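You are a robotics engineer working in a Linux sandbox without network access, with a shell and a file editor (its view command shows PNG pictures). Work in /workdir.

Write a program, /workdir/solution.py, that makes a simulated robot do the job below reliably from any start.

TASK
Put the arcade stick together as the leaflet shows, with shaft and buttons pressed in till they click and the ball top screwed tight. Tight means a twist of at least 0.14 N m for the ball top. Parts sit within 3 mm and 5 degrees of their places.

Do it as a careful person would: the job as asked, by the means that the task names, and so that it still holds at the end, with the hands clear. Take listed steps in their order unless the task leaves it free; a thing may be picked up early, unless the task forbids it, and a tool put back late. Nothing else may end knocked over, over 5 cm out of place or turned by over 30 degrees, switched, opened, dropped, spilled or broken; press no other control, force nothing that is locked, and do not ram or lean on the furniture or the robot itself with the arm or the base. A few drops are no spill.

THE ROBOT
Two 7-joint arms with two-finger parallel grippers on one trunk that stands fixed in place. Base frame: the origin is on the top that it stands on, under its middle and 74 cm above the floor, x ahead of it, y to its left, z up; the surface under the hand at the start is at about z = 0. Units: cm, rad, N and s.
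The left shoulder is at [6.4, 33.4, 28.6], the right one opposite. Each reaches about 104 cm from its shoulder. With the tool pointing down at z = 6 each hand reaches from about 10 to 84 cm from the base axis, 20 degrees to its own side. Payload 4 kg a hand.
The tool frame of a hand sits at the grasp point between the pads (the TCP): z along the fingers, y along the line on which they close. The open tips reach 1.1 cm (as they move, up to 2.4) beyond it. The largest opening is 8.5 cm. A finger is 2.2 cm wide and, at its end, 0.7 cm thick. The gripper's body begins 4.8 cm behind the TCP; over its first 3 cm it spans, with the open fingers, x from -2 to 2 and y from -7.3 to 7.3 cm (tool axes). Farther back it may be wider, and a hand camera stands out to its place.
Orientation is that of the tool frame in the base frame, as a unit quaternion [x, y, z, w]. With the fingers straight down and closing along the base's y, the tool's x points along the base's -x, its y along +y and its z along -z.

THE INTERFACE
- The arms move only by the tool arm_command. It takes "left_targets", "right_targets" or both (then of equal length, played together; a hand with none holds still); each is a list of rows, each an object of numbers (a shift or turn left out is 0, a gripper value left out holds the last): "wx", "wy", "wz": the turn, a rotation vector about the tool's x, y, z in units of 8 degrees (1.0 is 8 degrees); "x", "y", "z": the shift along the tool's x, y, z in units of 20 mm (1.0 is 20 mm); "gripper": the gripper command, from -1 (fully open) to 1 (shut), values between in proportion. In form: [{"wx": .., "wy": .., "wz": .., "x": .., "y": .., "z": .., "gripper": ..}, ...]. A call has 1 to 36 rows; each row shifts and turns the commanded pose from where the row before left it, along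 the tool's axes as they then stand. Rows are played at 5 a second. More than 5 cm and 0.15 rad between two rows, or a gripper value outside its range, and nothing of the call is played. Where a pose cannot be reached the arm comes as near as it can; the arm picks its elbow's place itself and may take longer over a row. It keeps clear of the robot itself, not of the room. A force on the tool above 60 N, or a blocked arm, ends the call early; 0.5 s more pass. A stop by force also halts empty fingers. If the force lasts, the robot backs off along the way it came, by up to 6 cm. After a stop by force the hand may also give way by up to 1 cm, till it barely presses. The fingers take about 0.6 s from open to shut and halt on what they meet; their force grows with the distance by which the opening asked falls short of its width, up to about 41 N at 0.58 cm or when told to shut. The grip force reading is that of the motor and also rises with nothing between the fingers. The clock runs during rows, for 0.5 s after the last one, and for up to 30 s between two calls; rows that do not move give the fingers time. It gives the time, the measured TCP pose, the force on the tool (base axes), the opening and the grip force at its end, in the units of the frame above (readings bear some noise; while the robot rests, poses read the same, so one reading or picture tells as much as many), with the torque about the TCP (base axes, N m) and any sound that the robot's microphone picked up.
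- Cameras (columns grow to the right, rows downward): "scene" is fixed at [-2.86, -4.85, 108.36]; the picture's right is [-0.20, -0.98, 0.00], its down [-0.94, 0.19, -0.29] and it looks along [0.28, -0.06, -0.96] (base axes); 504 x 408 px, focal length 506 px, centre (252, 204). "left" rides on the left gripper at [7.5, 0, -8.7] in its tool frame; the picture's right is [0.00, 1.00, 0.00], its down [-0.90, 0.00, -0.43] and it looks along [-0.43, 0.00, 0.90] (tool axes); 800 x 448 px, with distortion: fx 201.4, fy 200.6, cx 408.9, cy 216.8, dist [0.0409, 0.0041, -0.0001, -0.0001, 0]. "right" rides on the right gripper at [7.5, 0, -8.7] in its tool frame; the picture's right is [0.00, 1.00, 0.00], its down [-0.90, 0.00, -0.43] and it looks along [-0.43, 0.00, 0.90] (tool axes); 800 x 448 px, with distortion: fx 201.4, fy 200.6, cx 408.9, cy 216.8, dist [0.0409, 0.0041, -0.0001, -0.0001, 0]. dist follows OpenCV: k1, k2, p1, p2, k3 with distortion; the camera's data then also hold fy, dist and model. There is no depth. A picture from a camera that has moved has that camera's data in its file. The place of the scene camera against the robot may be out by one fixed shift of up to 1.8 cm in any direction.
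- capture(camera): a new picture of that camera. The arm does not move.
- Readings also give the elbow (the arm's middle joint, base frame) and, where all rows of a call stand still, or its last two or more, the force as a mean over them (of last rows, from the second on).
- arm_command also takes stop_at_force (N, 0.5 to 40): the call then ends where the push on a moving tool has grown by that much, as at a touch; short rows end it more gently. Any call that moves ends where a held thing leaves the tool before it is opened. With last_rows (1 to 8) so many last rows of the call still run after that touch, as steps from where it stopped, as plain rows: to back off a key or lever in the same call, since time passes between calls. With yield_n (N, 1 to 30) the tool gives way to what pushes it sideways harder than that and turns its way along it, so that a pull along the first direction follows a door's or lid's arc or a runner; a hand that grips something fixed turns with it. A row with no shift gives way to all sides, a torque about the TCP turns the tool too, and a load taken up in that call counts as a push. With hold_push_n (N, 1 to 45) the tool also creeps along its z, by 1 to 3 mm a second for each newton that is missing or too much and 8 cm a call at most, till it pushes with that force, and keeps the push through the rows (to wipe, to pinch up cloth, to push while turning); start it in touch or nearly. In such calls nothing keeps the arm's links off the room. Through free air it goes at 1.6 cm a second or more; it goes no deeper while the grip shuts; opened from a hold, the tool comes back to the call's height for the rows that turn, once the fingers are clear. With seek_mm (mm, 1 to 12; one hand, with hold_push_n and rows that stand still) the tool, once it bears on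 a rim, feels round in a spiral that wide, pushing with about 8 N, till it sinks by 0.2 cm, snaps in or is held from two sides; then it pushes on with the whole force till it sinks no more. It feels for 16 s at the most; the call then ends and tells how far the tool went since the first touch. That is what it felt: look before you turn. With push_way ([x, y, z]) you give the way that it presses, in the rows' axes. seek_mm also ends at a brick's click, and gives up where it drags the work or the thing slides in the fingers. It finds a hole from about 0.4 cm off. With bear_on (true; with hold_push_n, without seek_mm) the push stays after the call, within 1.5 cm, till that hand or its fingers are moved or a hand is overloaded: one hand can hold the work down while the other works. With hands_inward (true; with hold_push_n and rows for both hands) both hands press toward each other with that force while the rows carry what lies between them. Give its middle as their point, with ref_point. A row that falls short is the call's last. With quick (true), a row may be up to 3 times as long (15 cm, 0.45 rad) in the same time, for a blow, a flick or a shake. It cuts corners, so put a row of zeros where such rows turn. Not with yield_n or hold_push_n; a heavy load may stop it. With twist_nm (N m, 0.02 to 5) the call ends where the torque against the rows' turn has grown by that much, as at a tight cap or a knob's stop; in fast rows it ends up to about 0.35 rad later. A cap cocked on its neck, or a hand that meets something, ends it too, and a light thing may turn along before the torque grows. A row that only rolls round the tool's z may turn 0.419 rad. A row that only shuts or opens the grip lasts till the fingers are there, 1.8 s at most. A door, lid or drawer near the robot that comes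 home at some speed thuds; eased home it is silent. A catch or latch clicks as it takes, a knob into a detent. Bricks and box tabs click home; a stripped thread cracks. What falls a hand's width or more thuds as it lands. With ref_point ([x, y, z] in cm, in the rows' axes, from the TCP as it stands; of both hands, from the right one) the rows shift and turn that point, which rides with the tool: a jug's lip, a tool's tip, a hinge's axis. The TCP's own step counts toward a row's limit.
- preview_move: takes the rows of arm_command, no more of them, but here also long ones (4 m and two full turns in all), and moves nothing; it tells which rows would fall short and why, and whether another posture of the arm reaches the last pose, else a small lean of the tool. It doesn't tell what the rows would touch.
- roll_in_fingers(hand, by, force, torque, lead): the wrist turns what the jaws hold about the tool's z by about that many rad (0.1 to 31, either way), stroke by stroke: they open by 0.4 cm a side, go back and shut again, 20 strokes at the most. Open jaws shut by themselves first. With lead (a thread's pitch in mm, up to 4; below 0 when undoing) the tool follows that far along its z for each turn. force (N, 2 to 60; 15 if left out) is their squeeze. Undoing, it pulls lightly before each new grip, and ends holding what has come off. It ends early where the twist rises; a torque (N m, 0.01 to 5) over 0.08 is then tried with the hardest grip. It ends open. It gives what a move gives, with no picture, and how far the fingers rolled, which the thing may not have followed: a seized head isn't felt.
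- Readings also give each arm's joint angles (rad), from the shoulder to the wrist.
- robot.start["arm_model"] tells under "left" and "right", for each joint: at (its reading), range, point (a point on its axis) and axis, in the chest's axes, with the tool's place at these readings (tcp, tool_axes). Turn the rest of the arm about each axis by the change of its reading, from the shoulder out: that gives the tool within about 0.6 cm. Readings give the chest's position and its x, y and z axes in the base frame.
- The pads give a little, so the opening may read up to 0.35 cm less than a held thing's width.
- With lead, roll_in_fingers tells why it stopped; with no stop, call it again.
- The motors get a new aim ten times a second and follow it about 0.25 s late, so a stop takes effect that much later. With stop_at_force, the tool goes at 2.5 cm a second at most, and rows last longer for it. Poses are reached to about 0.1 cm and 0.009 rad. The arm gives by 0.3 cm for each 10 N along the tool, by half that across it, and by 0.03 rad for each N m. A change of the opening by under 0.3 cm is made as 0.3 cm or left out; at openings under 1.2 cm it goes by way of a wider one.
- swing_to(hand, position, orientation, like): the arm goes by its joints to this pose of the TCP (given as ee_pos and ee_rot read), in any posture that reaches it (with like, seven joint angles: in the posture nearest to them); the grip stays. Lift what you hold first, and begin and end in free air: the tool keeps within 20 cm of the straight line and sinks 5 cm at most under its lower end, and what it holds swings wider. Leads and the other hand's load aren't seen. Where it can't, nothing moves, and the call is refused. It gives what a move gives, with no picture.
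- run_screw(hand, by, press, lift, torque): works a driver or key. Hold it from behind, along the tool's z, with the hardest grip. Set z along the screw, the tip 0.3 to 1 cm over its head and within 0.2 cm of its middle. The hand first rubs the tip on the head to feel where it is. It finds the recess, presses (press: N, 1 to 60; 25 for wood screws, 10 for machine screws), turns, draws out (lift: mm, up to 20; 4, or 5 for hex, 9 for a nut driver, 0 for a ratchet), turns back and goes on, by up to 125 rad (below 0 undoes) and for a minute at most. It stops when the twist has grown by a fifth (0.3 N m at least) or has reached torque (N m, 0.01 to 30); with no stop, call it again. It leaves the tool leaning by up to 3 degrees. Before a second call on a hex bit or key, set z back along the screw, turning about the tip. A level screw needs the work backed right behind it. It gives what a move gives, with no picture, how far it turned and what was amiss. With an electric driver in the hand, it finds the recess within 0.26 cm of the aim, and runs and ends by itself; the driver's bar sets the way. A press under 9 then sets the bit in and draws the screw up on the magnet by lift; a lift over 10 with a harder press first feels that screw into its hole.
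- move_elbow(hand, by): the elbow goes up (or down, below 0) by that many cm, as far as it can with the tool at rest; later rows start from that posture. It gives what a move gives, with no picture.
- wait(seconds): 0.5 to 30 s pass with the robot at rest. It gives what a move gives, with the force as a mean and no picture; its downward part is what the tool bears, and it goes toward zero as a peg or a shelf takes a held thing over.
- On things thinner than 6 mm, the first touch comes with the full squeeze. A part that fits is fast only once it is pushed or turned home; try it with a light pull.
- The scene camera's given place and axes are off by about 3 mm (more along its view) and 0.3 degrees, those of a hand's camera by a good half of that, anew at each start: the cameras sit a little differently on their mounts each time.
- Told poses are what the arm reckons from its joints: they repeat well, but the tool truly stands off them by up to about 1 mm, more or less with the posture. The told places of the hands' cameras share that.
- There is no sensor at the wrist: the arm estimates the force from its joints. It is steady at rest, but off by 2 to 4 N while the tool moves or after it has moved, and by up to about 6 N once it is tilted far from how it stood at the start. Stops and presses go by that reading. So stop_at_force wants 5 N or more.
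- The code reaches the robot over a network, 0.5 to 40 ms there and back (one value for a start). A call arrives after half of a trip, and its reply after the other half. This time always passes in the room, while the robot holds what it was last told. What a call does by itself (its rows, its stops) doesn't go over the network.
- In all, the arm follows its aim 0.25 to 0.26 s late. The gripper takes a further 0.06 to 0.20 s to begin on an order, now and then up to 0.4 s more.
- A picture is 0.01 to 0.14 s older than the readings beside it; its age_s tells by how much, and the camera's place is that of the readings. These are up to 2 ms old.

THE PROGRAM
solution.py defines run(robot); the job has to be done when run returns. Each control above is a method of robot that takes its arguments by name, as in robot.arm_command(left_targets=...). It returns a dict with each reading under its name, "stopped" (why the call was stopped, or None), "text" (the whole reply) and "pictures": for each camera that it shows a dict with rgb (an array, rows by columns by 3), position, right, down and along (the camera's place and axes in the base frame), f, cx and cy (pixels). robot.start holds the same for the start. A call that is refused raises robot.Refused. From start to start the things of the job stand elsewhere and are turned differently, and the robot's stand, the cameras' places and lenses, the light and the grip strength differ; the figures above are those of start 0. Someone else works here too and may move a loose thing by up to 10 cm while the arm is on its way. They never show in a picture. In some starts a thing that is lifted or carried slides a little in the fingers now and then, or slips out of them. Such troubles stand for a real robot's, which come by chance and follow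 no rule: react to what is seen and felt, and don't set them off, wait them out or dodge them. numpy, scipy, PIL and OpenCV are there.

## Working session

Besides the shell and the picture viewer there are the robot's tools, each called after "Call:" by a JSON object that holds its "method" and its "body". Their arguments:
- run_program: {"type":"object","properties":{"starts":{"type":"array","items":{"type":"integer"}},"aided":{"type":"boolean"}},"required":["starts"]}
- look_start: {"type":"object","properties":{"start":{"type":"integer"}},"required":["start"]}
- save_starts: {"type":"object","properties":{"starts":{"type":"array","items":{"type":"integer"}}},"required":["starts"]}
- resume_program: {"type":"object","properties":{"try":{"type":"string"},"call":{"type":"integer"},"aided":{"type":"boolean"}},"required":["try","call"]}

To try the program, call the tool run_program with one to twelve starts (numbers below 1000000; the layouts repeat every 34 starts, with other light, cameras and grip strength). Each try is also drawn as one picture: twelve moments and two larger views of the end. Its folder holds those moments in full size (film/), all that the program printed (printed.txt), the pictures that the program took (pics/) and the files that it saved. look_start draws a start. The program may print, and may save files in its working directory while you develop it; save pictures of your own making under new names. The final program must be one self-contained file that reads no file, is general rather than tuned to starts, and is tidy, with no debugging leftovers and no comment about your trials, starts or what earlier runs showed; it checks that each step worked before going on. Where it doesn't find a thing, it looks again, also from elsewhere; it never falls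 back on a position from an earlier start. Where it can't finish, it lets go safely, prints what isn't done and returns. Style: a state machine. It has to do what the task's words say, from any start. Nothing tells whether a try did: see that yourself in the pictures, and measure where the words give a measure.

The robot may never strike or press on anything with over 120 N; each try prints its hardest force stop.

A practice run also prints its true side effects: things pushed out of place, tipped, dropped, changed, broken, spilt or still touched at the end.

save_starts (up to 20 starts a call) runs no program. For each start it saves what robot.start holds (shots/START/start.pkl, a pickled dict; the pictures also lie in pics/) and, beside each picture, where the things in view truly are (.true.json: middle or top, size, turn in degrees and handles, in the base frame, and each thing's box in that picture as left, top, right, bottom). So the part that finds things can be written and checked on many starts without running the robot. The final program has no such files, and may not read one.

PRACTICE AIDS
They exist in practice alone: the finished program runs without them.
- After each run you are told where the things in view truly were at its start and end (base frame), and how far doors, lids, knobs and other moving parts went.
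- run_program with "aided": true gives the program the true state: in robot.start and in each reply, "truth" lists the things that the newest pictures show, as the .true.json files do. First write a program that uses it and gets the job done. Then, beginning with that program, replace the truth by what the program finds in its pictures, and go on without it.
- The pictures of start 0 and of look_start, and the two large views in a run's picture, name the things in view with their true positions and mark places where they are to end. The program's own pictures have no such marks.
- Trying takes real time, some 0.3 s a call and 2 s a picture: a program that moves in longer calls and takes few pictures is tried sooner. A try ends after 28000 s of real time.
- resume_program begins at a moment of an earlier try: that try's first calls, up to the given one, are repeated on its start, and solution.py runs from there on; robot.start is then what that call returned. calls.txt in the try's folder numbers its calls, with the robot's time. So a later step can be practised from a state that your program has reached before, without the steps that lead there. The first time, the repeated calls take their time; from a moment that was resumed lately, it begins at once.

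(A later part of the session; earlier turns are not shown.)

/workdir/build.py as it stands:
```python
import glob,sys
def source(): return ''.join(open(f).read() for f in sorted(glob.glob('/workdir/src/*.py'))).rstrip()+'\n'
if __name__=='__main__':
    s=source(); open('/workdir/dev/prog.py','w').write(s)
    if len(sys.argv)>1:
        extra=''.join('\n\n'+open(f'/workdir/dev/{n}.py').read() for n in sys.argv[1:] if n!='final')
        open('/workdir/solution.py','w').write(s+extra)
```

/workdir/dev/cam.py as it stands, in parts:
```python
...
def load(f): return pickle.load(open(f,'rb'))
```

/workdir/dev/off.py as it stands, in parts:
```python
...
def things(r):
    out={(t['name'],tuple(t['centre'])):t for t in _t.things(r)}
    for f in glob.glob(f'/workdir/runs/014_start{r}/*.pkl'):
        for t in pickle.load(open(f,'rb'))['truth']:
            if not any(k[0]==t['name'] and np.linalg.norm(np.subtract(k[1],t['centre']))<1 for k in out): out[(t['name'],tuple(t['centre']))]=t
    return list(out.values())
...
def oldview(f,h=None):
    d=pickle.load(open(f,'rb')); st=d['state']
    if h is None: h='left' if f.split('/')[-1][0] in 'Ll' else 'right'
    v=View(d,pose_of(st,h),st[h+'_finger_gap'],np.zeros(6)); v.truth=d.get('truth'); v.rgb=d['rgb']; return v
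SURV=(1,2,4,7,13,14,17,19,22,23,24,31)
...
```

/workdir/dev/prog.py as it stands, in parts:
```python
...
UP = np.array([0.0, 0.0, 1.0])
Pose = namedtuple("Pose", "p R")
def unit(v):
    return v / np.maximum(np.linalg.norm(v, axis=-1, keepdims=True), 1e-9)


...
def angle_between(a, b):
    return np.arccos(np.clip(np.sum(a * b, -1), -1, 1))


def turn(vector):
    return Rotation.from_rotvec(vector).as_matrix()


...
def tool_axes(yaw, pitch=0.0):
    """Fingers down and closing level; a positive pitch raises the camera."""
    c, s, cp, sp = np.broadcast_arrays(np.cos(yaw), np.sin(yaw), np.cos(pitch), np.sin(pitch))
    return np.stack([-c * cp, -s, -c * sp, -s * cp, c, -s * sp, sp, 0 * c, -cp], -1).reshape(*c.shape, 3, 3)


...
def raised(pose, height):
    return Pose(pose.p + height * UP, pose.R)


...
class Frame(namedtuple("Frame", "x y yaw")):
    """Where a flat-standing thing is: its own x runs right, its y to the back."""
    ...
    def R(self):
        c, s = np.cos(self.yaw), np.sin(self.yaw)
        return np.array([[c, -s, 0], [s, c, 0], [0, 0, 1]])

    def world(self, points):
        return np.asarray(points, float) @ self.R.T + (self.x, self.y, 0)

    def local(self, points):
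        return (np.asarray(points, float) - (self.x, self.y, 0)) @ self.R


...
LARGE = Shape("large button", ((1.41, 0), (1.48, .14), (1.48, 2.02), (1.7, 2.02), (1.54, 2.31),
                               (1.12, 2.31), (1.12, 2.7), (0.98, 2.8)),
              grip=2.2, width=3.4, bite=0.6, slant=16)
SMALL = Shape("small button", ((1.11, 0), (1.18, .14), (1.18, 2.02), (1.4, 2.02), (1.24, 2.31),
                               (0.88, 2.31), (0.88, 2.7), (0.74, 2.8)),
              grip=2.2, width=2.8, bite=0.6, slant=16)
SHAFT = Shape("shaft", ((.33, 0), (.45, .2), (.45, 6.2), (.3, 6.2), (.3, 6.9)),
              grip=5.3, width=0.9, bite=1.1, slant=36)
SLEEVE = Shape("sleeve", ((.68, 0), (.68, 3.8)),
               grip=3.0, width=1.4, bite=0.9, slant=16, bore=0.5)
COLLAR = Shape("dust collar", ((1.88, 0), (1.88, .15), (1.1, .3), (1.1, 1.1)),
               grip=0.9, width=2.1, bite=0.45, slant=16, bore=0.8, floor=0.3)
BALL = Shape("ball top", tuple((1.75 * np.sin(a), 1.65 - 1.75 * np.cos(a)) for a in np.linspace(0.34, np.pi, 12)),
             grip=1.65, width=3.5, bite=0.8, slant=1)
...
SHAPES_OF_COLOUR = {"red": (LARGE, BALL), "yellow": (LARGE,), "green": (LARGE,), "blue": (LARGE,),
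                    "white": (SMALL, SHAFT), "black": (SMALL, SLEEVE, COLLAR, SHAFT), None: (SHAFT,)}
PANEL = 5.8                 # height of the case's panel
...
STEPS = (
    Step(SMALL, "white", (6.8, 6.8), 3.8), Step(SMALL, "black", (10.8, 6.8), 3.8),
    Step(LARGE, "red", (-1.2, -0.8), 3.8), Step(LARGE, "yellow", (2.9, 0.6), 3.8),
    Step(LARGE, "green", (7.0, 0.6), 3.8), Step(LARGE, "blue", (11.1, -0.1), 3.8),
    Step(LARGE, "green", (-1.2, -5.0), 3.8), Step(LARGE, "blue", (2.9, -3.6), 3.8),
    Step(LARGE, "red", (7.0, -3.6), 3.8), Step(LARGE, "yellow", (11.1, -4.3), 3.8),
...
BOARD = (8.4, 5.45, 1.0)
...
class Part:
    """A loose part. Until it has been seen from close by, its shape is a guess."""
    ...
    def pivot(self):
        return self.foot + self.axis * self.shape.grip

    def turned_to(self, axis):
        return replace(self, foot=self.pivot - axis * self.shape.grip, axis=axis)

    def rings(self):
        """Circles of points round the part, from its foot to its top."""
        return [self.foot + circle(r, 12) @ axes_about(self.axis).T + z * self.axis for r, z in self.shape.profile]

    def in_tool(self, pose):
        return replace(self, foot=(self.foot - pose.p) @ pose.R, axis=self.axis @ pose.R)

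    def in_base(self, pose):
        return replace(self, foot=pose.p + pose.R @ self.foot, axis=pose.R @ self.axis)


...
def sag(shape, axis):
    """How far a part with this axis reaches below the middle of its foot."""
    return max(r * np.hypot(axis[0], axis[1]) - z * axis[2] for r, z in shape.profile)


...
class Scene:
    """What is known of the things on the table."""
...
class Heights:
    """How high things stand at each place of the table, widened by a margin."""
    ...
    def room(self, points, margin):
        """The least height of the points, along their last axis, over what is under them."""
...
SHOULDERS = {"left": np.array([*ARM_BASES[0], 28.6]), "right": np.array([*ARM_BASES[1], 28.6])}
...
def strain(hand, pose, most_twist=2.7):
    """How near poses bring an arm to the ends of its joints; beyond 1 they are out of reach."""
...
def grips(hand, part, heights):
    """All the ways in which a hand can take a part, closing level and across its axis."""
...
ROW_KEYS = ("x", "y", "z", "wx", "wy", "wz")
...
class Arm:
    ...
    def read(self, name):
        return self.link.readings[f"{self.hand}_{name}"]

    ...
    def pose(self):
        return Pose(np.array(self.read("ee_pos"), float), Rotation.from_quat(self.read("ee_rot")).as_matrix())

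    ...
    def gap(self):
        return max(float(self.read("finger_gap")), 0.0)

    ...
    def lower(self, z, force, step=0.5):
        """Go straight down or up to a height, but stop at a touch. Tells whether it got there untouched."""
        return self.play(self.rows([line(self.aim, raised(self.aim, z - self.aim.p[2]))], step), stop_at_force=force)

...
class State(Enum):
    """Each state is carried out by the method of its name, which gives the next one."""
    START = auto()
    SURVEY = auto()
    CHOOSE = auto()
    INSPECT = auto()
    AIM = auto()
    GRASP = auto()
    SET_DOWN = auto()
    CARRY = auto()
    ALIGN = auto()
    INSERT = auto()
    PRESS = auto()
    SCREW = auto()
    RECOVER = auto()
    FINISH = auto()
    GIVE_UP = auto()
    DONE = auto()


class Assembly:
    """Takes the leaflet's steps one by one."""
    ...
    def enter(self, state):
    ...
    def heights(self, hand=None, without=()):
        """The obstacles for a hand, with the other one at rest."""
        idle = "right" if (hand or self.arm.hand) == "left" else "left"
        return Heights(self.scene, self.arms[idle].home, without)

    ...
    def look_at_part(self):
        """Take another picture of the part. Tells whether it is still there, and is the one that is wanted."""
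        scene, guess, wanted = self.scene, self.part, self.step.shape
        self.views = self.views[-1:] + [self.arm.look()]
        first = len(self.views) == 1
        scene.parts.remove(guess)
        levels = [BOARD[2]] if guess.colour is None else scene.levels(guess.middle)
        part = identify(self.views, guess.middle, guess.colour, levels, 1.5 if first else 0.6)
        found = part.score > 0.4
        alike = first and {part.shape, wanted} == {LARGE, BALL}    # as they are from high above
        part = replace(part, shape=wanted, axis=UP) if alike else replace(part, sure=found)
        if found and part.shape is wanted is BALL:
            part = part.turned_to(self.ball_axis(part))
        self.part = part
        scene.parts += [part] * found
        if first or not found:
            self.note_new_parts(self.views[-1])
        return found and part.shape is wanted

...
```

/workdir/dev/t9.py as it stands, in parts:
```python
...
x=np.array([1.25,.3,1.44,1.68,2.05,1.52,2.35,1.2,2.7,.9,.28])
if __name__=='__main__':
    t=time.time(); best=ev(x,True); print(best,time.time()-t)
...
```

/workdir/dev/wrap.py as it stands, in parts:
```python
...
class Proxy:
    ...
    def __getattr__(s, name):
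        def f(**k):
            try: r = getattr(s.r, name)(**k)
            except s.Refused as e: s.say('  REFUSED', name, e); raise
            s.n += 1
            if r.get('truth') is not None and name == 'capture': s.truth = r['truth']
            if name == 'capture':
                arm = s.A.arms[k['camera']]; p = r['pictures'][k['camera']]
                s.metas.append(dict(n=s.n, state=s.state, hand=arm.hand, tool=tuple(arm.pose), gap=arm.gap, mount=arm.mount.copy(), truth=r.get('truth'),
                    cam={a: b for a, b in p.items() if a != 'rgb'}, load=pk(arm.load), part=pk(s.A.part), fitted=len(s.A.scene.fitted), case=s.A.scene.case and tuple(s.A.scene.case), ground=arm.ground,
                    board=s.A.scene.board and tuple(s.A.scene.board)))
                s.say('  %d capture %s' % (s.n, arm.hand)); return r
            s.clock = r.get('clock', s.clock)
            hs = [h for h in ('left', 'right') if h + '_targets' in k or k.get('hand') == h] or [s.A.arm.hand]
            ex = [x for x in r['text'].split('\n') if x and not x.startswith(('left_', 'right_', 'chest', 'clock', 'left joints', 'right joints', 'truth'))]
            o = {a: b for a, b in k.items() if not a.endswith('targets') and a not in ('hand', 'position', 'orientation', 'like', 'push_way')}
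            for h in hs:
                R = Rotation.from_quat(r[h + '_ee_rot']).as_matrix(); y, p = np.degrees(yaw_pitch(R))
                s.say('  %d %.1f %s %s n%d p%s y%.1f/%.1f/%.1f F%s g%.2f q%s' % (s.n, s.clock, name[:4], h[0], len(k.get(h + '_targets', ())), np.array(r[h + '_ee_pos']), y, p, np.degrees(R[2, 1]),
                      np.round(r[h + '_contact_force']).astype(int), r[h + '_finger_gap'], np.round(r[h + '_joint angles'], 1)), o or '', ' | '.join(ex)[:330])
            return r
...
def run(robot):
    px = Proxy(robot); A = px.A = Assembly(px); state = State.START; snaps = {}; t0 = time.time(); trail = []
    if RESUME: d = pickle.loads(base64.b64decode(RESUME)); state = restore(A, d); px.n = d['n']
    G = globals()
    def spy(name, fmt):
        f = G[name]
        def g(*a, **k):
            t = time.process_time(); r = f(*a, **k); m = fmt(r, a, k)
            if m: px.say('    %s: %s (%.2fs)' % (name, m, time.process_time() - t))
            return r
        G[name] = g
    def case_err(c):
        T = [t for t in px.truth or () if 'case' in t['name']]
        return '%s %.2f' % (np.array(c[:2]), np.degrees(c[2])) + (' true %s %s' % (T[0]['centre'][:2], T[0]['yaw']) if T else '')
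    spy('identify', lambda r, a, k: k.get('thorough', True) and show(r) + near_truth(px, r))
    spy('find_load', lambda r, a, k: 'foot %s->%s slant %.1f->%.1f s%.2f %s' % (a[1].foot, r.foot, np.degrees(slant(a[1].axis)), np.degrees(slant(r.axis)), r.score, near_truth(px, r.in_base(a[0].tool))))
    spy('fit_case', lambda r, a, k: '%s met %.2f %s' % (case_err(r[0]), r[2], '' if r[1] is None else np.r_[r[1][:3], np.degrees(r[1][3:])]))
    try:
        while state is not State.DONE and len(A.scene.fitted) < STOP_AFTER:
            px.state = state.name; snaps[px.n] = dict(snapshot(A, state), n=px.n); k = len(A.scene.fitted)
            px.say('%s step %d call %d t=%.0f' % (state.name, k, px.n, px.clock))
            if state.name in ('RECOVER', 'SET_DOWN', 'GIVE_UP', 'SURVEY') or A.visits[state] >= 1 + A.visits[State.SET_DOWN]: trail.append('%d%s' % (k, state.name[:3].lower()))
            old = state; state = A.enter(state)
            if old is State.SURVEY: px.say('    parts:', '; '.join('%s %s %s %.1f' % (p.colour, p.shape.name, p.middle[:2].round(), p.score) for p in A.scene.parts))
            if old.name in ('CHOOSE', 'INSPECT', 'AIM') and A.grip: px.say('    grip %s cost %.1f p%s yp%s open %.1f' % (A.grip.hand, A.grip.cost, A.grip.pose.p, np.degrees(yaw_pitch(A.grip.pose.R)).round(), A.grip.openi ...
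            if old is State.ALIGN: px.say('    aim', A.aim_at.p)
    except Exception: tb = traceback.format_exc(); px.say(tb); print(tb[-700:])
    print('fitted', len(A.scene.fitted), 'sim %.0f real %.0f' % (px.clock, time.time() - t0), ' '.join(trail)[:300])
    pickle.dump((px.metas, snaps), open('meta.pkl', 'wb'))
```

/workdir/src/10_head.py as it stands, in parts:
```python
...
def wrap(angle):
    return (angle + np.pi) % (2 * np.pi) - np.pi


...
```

```bash
cd /workdir && sed -i 's/        found = part.score > 0.4$/        found = bool(part.score > 0.4)/' src/90_machine.py && cat dev/t6.py truth.py && cat > dev/mock.py <<'EOF'
"""Logic-only mock of the robot: python mock.py [drop probability] starts..."""
from off import *
import prog, random, io, contextlib, traceback
NAMES={'large':LARGE,'small':SMALL,'lever':SHAFT,'shaft':SLEEVE,'dust':COLLAR,'ball':BALL}
class Refused(Exception): pass
class Mock:
    Refused=Refused
    def __init__(s,r,pdrop=0,seed=0):
        s.rng=np.random.default_rng(seed+r); s.pdrop=pdrop; s.t=0; s.drops=[]; T=things(r); s.parts=[]; s.fixed=[]; s.worst=0
        cols={LARGE:list(s.rng.permutation(['red','yellow','green','blue']*2)),SMALL:list(s.rng.permutation(['white','black']))}
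        fr=lambda t,d=0:Frame(t['centre'][0],t['centre'][1],np.radians(t['yaw']+d))
        for t in T:
            k=t['name'].split()[0]
            if k in NAMES:
                S=NAMES[k]; c=cols[S].pop() if S in cols else {SHAFT:None,BALL:'red'}.get(S,'black'); a=np.radians(t['tilt']); y=np.radians(t['yaw'])
                ax=np.array([np.sin(a)*np.cos(y),np.sin(a)*np.sin(y),np.cos(a)]) if a>.1 else UP
                s.parts.append(Part(S,c and str(c),np.array(t['centre'])-ax*S.height/2,ax,.8))
            elif 'case' in t['name']: s.case=fr(t)
            elif 'board' in t['name']: s.board=fr(t)
            elif 'leaflet' in t['name']: f=fr(t); s.leaflet=Frame(*f.world((0,-9.87,0))[:2],f.yaw)
        s.complete=len(s.parts)==14
        s.pose={'left':Pose(np.array([45.,10,30]),tool_axes(0.)),'right':Pose(np.array([44.,-45,30]),tool_axes(0.))}; s.gap={'left':8.5,'right':8.5}; s.held={'left':None,'right':None}
        s.start=s.reply()
    def reply(s,**k):
        d=dict(stopped=None,text='',clock=s.t)
        for h,p in s.pose.items(): d.update({h+'_ee_pos':p.p.tolist(),h+'_ee_rot':Rotation.from_matrix(p.R).as_quat().tolist(),h+'_finger_gap':s.gap[h],h+'_contact_force':[0,0,0],h+'_joint angles':[0]*7})
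        d.update(k); return d
    def level(s,p): return PANEL if np.all(np.abs(s.case.local(p)[:2])<(15,10)) else 1. if np.all(np.abs(s.board.local(p)[:2])<BOARD[:2]) else 0.
    def settle(s,p):
        t=np.degrees(angle_between(p.axis,UP)); S=p.shape
        to={LARGE:0 if t<42 else 83 if t<140 else 180,SMALL:0 if t<36 else 83 if t<145 else 180,SHAFT:0 if t<5 else 90,SLEEVE:0 if t<19 else 90 if t<161 else 180,COLLAR:0 if t<79 else 145 if t<130 else 180,BALL:0 if t<17 else t}[S]
        h=unit(p.axis*(1,1,0)); ax=UP if to==0 else h*np.sin(np.radians(to))+UP*np.cos(np.radians(to)); p=p.turned_to(ax)
        return replace(p,foot=p.foot*(1,1,0)+UP*(s.level(p.foot)+sag(S,ax)))
    def grip(s,h,g):
        P=s.pose[h]
        if s.held[h] is not None:
            if g>s.gap[h]+.2:
                p=s.held[h].in_base(P); s.held[h]=None; st=STEPS[len(s.fixed)]; seat=s.case.world((*st.place,st.foot))
                if np.linalg.norm((p.foot-seat)[:2])<.3 and p.axis[2]>.99: assert p.shape is st.shape and st.colour in (None,p.colour); s.fixed.append(p)
                else: s.parts.append(s.settle(p))
            else: return
        elif g<s.gap[h]:
            for p in s.parts:
                q=p.in_tool(P); w=[p.shape.width]+([2*p.shape.radius] if p.shape is COLLAR and p.axis[2]<0 else [])
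                if abs(q.pivot[0])<1.3 and abs(q.pivot[1])<1 and -1<q.pivot[2]<3.2 and g<w[-1]<s.gap[h]: s.parts.remove(p); s.held[h]=q; s.gap[h]=w[-1]-.05; return
        s.gap[h]=g
    def arm_command(s,left_targets=(),right_targets=(),stop_at_force=None,hold_push_n=None,**k):
        assert 0<max(len(left_targets),len(right_targets))<=36; s.t+=.5+.2*max(len(left_targets),len(right_targets))
        for h,rows in (('left',left_targets),('right',right_targets)):
            for r in rows:
                d=np.array([r.get(k,0) for k in ROW_KEYS]); P=s.pose[h]; assert all(type(v) is float for v in r.values()),r
                assert np.linalg.norm(d[:3])*2<=5 and np.linalg.norm(d[3:])*np.radians(8)<=.15,d
                s.pose[h]=Pose(P.p+P.R@d[:3]*2,P.R@turn(d[3:]*np.radians(8))); s.worst=max(s.worst,strain(h,s.pose[h],3.1))
                if 'gripper' in r: s.grip(h,(1-r['gripper'])*4.25)
                if s.held[h] is not None and s.pose[h].p[2]>8 and len(rows)>6 and not stop_at_force and s.rng.random()<s.pdrop/15:
                    p=s.held[h].in_base(s.pose[h]); s.held[h]=None; s.gap[h]=0
                    for _ in range(99):
                        q=s.settle(replace(p,foot=p.foot+s.rng.normal(0,3,3),axis=unit(s.rng.normal(0,1,3)+.5*UP))); sc=s.scene(); 
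                        H=Heights(sc,Pose(np.array([47.,-99,99]),tool_axes(0.)))
                        if H.room(np.concatenate(q.rings())[None],0.2)[0]>-.25: break
                    s.parts.append(q); s.drops.append('%s@%.0f/%.0f'%(q.shape.name.split()[0],np.degrees(angle_between(q.axis,UP)),s.level(q.foot))); return s.reply(stopped='left')
        return s.reply(heard='snap' if hold_push_n else None)
    def swing_to(s,hand,position,orientation,like): s.t+=4; s.pose[hand]=Pose(np.array(position),Rotation.from_quat(orientation).as_matrix()); return s.reply()
    def wait(s,seconds): return s.reply()
    def move_elbow(s,hand,by): return s.reply()
    def roll_in_fingers(s,hand,**k):
        p=s.held[hand]
        if p is not None and p.in_base(s.pose[hand]).axis[2]<.995: s.pose[hand]=s.pose[hand]; return s.reply()
        if p is not None: s.grip(hand,4.3); s.pose[hand]=raised(s.pose[hand],-.6)
        return s.reply(stopped='the twist at the wrist rose to the torque asked for')
    def capture(s,camera):
        P=s.pose[camera]; s.cam=camera; R=P.R@np.array([[0,1,0],[-.9,0,-.43],[-.43,0,.9]]).T
        return s.reply(pictures={camera:dict(rgb=np.zeros((56,100,3),np.uint8),f=25,cx=50,cy=28,position=P.p+P.R@(7.5,0,-8.7),right=R[:,0],down=R[:,1],along=R[:,2])})
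    def scene(s,sc=None):
        sc=sc or Scene(); sc.case,sc.board,sc.leaflet=s.case,s.board,s.leaflet; sc.table=np.array([[-15,-70],[75,-70],[75,70],[-15,70]],np.float32)
        sc.parts=[replace(p,sure=False) if p.shape is SHAFT else Part(p.shape,p.colour,p.middle*(1,1,0)+UP*s.level(p.foot),UP,.8) for p in s.parts]; return sc
def patch(M):
    def identify(views,near,colour,levels,reach=1.2,thorough=True,**k):
        c=[p for p in M.parts if p.colour==colour and np.linalg.norm((p.middle-near)[:2])<reach+.8]
        if not c: return Part(SHAPES_OF_COLOUR[colour][0],colour,near*(1,1,0),UP,.1)
        M.last=c[0]; return replace(c[0].turned_to(UP) if c[0].shape is BALL else c[0],score=.8)
    def find_hole(views,ball):
        return -M.last.axis if any(-M.last.axis@unit(v.eye-ball.pivot)>.5 for v in views) else None
    def find_load(view,load):
        p=M.held[M.cam]; return replace(p.turned_to(load.axis) if p.shape is BALL else p,score=.8)
    prog.identify=identify; prog.find_hole=find_hole; prog.find_load=find_load
    prog.fit_case=lambda views,case,fitted,reaches,mount=None,blinds=():(M.case,mount,.9)
    prog.parts_in_view=lambda *a,**k:[]
    prog.Scene.survey=lambda sc,views,*a:(M.scene(sc),[np.zeros(3)]*2)[1]
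    for f in EXTRA: f(M)
EXTRA=[]
try: exec(open('/workdir/dev/mock_extra.py').read())
except FileNotFoundError: pass
def one(r,pdrop=0,seed=0,verbose=False):
    M=Mock(r,pdrop,seed)
    if not M.complete: return print(r,'incomplete truth')
    patch(M); A=Assembly(M); st=State.START; trail=[]; t0=time.time(); out=io.StringIO()
    try:
        with contextlib.redirect_stdout(out):
            while st is not State.DONE:
                if verbose or st.name in ('RECOVER','SET_DOWN','GIVE_UP','SURVEY'): trail.append('%d%s'%(len(A.scene.fitted),st.name[:3].lower()))
                st=A.enter(st)
    except Exception: print(traceback.format_exc()[-600:])
    print(r,'OK ' if len(M.fixed)==14 else 'BAD',len(M.fixed),'t%.0f strain %.2f cpu %.0f'%(M.t,M.worst,time.time()-t0),M.drops,' '.join(trail)[:2000 if verbose else 150],out.getvalue()[:70].strip() if len(M.fixed)<14 else '',flush=True)
    return M,A
if __name__=='__main__':
    for r in sys.argv[2:]: one(int(r),float(sys.argv[1]))
EOF
cd dev && timeout 550 python mock.py 0 0 2 7 13 17 23
```

```text
from off import *
class FakeRobot:
    Refused=type('R',(Exception,),{})
    def __init__(s):
        s.start={}
        for h,sg in(('left',1),('right',-1)):
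            s.start[h+'_ee_pos']=[32,42*sg,34]; s.start[h+'_ee_rot']=Rotation.from_matrix(tool_axes(sg*np.pi/2)).as_quat(); s.start[h+'_finger_gap']=8.5
for r in SURV:
    A=Assembly(FakeRobot()); V=survey(r); t0=time.time(); A.scene.survey((V[1::2],V[0::2])); S=A.scene; out=[]
    t1=time.time()
    for st in STEPS:
        T=[t for t in things(r) if 'ball' in t['name']][0]
        for p in S.parts:
            if p.colour=='red': p.shape=BALL if np.linalg.norm((p.middle-T['centre'])[:2])<2 else LARGE
        ps=[p for p in S.parts if p.shape is st.shape is SHAFT or p.colour==st.colour and p.shape is st.shape] or [p for p in S.parts if p.colour==st.colour]
        p=ps[0]; p.shape=st.shape; A.part=p; g=A.plan_grip(p,SHOULDERS)
        if g is None: out.append('NONE%s'%p.middle[:2].round())
        else:
            load=p.in_tool(g.pose); H=A.heights(g.hand,[p]); e=A.plan_entry(g.hand,load,A.heights_at_entry(g.hand))
            body=np.concatenate(hand_points(g.opening)); r1=route(g.hand,A.arms[g.hand].home,raised(g.pose,10),body,H)
            tag=''
            if r1 is None: tag+='!r1'
            else:
                sx=strain(g.hand,r1[1](span(0,1,.02))).max(); tag+='s%.2f'%sx if sx>1.05 else ''
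            if e:
                r2=route(g.hand,g.pose,raised(e.pose,3),body,H)
                if r2 is None: tag+='!r2'
                else:
                    P2=r2[1](span(0,1,.02)); sx=strain(g.hand,P2).max(); tag+='S%.2f'%sx if sx>1.05 else ''; tag+='z%d'%P2.p[:,2].max() if P2.p[:,2].max()>17 else ''
            out.append('%s(%d,%d)%s%.0f%s%s'%(g.hand[0],*p.middle[:2],'p%d:'%np.degrees(yaw_pitch(g.pose.R)[1]).round() if abs(g.pose.R[2,0])>.01 else '',g.cost,'' if e else '*',tag)); A.arm=A.arms[g.hand]
        S.parts.remove(p); S.fitted.append(st)
    print(r,'%.1f/%.1f'%(t1-t0,time.time()-t1),' '.join(out))
import json,glob
def things(i):
    out={}
    for f in glob.glob(f'shots/{i}/pics/*.true.json'):
        for t in json.load(open(f))['things']:
            out[(t['name'],tuple(t['centre']))]=t
    return list(out.values())
0 incomplete truth
2 OK  14 t351 strain 0.97 cpu 8 [] 0sur 5set 
7 OK  14 t325 strain 0.99 cpu 8 [] 0sur 
~^^
  File "/workdir/dev/prog.py", line 1502, in survey
    grounds = self.scene.survey(views)
  File "/workdir/dev/mock.py", line 89, in <lambda>
    prog.Scene.survey=lambda sc,views,*a:(M.scene(sc),[np.zeros(3)]*2)[1]
                                          ~~~~~~~^^^^
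  File "/workdir/dev/mock.py", line 75, in scene
    sc=sc or Scene(); sc.case,sc.board,sc.leaflet=s.case,s.board,s.leaflet; sc.table=np.array([[-15,-70],[75,-70],[75,70],[-15,70]],np.float32)
                                                                 ^^^^^^^^^
AttributeError: 'Mock' object has no attribute 'leaflet'

13 BAD 0 t20 strain 0.91 cpu 0 [] 0sur 
17 OK  14 t383 strain 1.00 cpu 9 [] 0sur 4set 6set 12set 
~^^
  File "/workdir/dev/prog.py", line 1502, in survey
    grounds = self.scene.survey(views)
  File "/workdir/dev/mock.py", line 89, in <lambda>
    prog.Scene.survey=lambda sc,views,*a:(M.scene(sc),[np.zeros(3)]*2)[1]
                                          ~~~~~~~^^^^
  File "/workdir/dev/mock.py", line 75, in scene
    sc=sc or Scene(); sc.case,sc.board,sc.leaflet=s.case,s.board,s.leaflet; sc.table=np.array([[-15,-70],[75,-70],[75,70],[-15,70]],np.float32)
                                                                 ^^^^^^^^^
AttributeError: 'Mock' object has no attribute 'leaflet'

23 BAD 0 t20 strain 0.91 cpu 0 [] 0sur 
```

```bash
cd /workdir && sed -i "s#f'shots/#f'/workdir/shots/#" truth.py && python - <<'EOF'
s=open('dev/mock.py').read()
s=s.replace("        s.complete=len(s.parts)==14\n","""        if not hasattr(s,'leaflet') and hasattr(s,'case'): s.leaflet=Frame(*s.case.world((0,19,0))[:2],s.case.yaw)
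        s.complete=len(s.parts)==14 and hasattr(s,'case') and hasattr(s,'board')
""")
open('dev/mock.py','w').write(s)
EOF
cd dev && (timeout 550 python mock.py 0 $(seq 0 16) > /tmp/a.txt & sleep 1; timeout 550 python mock.py 0 $(seq 17 33) > /tmp/b.txt; wait; cat /tmp/a.txt /tmp/b.txt)
```

```text
0 incomplete truth
1 OK  14 t335 strain 0.98 cpu 8 [] 0sur 4set 
2 OK  14 t351 strain 0.97 cpu 8 [] 0sur 5set 
3 incomplete truth
4 OK  14 t337 strain 0.98 cpu 8 [] 0sur 
5 OK  14 t335 strain 0.96 cpu 8 [] 0sur 13set 
6 incomplete truth
7 OK  14 t325 strain 0.99 cpu 8 [] 0sur 
8 incomplete truth
9 incomplete truth
10 incomplete truth
11 OK  14 t312 strain 1.00 cpu 8 [] 0sur 
12 incomplete truth
13 OK  14 t367 strain 0.91 cpu 9 [] 0sur 13set 13set 13set 
14 OK  14 t342 strain 1.00 cpu 8 [] 0sur 7set 
15 incomplete truth
16 incomplete truth
17 OK  14 t383 strain 1.00 cpu 9 [] 0sur 4set 6set 12set 
18 incomplete truth
19 OK  14 t321 strain 0.94 cpu 7 [] 0sur 
20 incomplete truth
21 incomplete truth
22 OK  14 t393 strain 0.98 cpu 8 [] 0sur 6set 8set 11set 
23 BAD 11 t349 strain 0.98 cpu 9 [] 0sur 2rec 11sur 11sur 11sur 11sur 11giv Stopping: too many tries to choose
Not done: black sleeve, black dust
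24 OK  14 t346 strain 0.98 cpu 8 [] 0sur 7set 
25 incomplete truth
26 incomplete truth
27 incomplete truth
28 incomplete truth
29 incomplete truth
30 incomplete truth
31 OK  14 t339 strain 0.97 cpu 8 [] 0sur 7set 
32 incomplete truth
33 incomplete truth
```

```bash
cd /workdir && python - <<'EOF'
s=open('dev/off.py').read()
s=s.replace("    return list(out.values())\nnp.set","""    for f in sorted(glob.glob(f'/workdir/runs/*_start*/meta.pkl')):
        if int(f.split('start')[1].split('/')[0])%34!=r or int(f.split('/')[-2][:3]) in SKIP: continue
        for m in pickle.load(open(f,'rb'))[0][:8]:
            for t in (m['truth'] or ()) if m['state']=='SURVEY' and m['fitted']==0 else ():
                if not any(k[0]==t['name'] and np.linalg.norm(np.subtract(k[1],t['centre']))<1 for k in out): out[(t['name'],tuple(t['centre']))]=t
    return list(out.values())
SKIP=()
np.set""",1)
open('dev/off.py','w').write(s)
EOF
cd dev && python - <<'EOF'
from mock import *
M,A=one(23,verbose=True)
p=[p for p in M.parts if p.shape is SLEEVE][0]; print(p.foot,p.axis, [ (q.shape.name,q.middle) for q in M.parts], M.case, M.board)
for h in SHOULDERS:
    A.part=p; H=A.heights(h,[x for x in A.scene.parts if x.shape is SLEEVE]); g=grips(h,p,H); print(h,len(g))
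EOF
```

```text
23 BAD 11 t349 strain 0.98 cpu 10 [] 0sta 0sur 0cho 0ins 0aim 0gra 0car 0ali 0ins 0pre 1cho 1ins 1aim 1gra 1car 1ali 1ins 1pre 2cho 2ins 2rec 2cho 2ins 2aim 2gra 2car 2ali 2ins 2pre 3cho 3ins 3aim 3gra 3car 3ali 3ins 3pre 4cho 4ins 4aim 4gra 4car 4ali 4ins 4pre 5cho 5ins 5aim 5gra 5car 5ali 5ins 5pre 6cho 6ins 6aim 6gra 6car 6ali 6ins 6pre 7cho 7ins 7aim 7gra 7car 7ali 7ins 7pre 8cho 8ins 8aim 8gra 8car 8ali 8ins 8pre 9cho 9ins 9aim 9gra 9car 9ali 9ins 9pre 10cho 10ins 10aim 10gra 10car 10ali 10ins 10pre 11cho 11ins 11cho 11ins 11cho 11sur 11cho 11ins 11cho 11ins 11cho 11sur 11cho 11ins 11cho 11ins 11cho 11sur 11cho 11ins 11cho 11ins 11cho 11sur 11cho 11ins 11cho 11ins 11cho 11giv Stopping: too many tries to choose
Not done: black sleeve, black dust
[31.6 35.9  0.7] [1.   0.05 0.  ] [('sleeve', array([33.5, 36. ,  0.7])), ('dust collar', array([57.7, 28.3,  0.6])), ('ball top', array([23.5, 20.5,  1.7]))] Frame(x=33.5, y=-3.6, yaw=np.float64(-1.5707963267948966)) Frame(x=38.5, y=25.4, yaw=np.float64(-1.5707963267948966))
left 0
right 0
```

```bash
cd /workdir && python - <<'EOF'
s=open('dev/wrap.py').read()
s=s.replace("print(tb[-700:])","print(tb[-200:])")
open('dev/wrap.py','w').write(s)
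EOF
python build.py wrap
```

```text
(no output)
```

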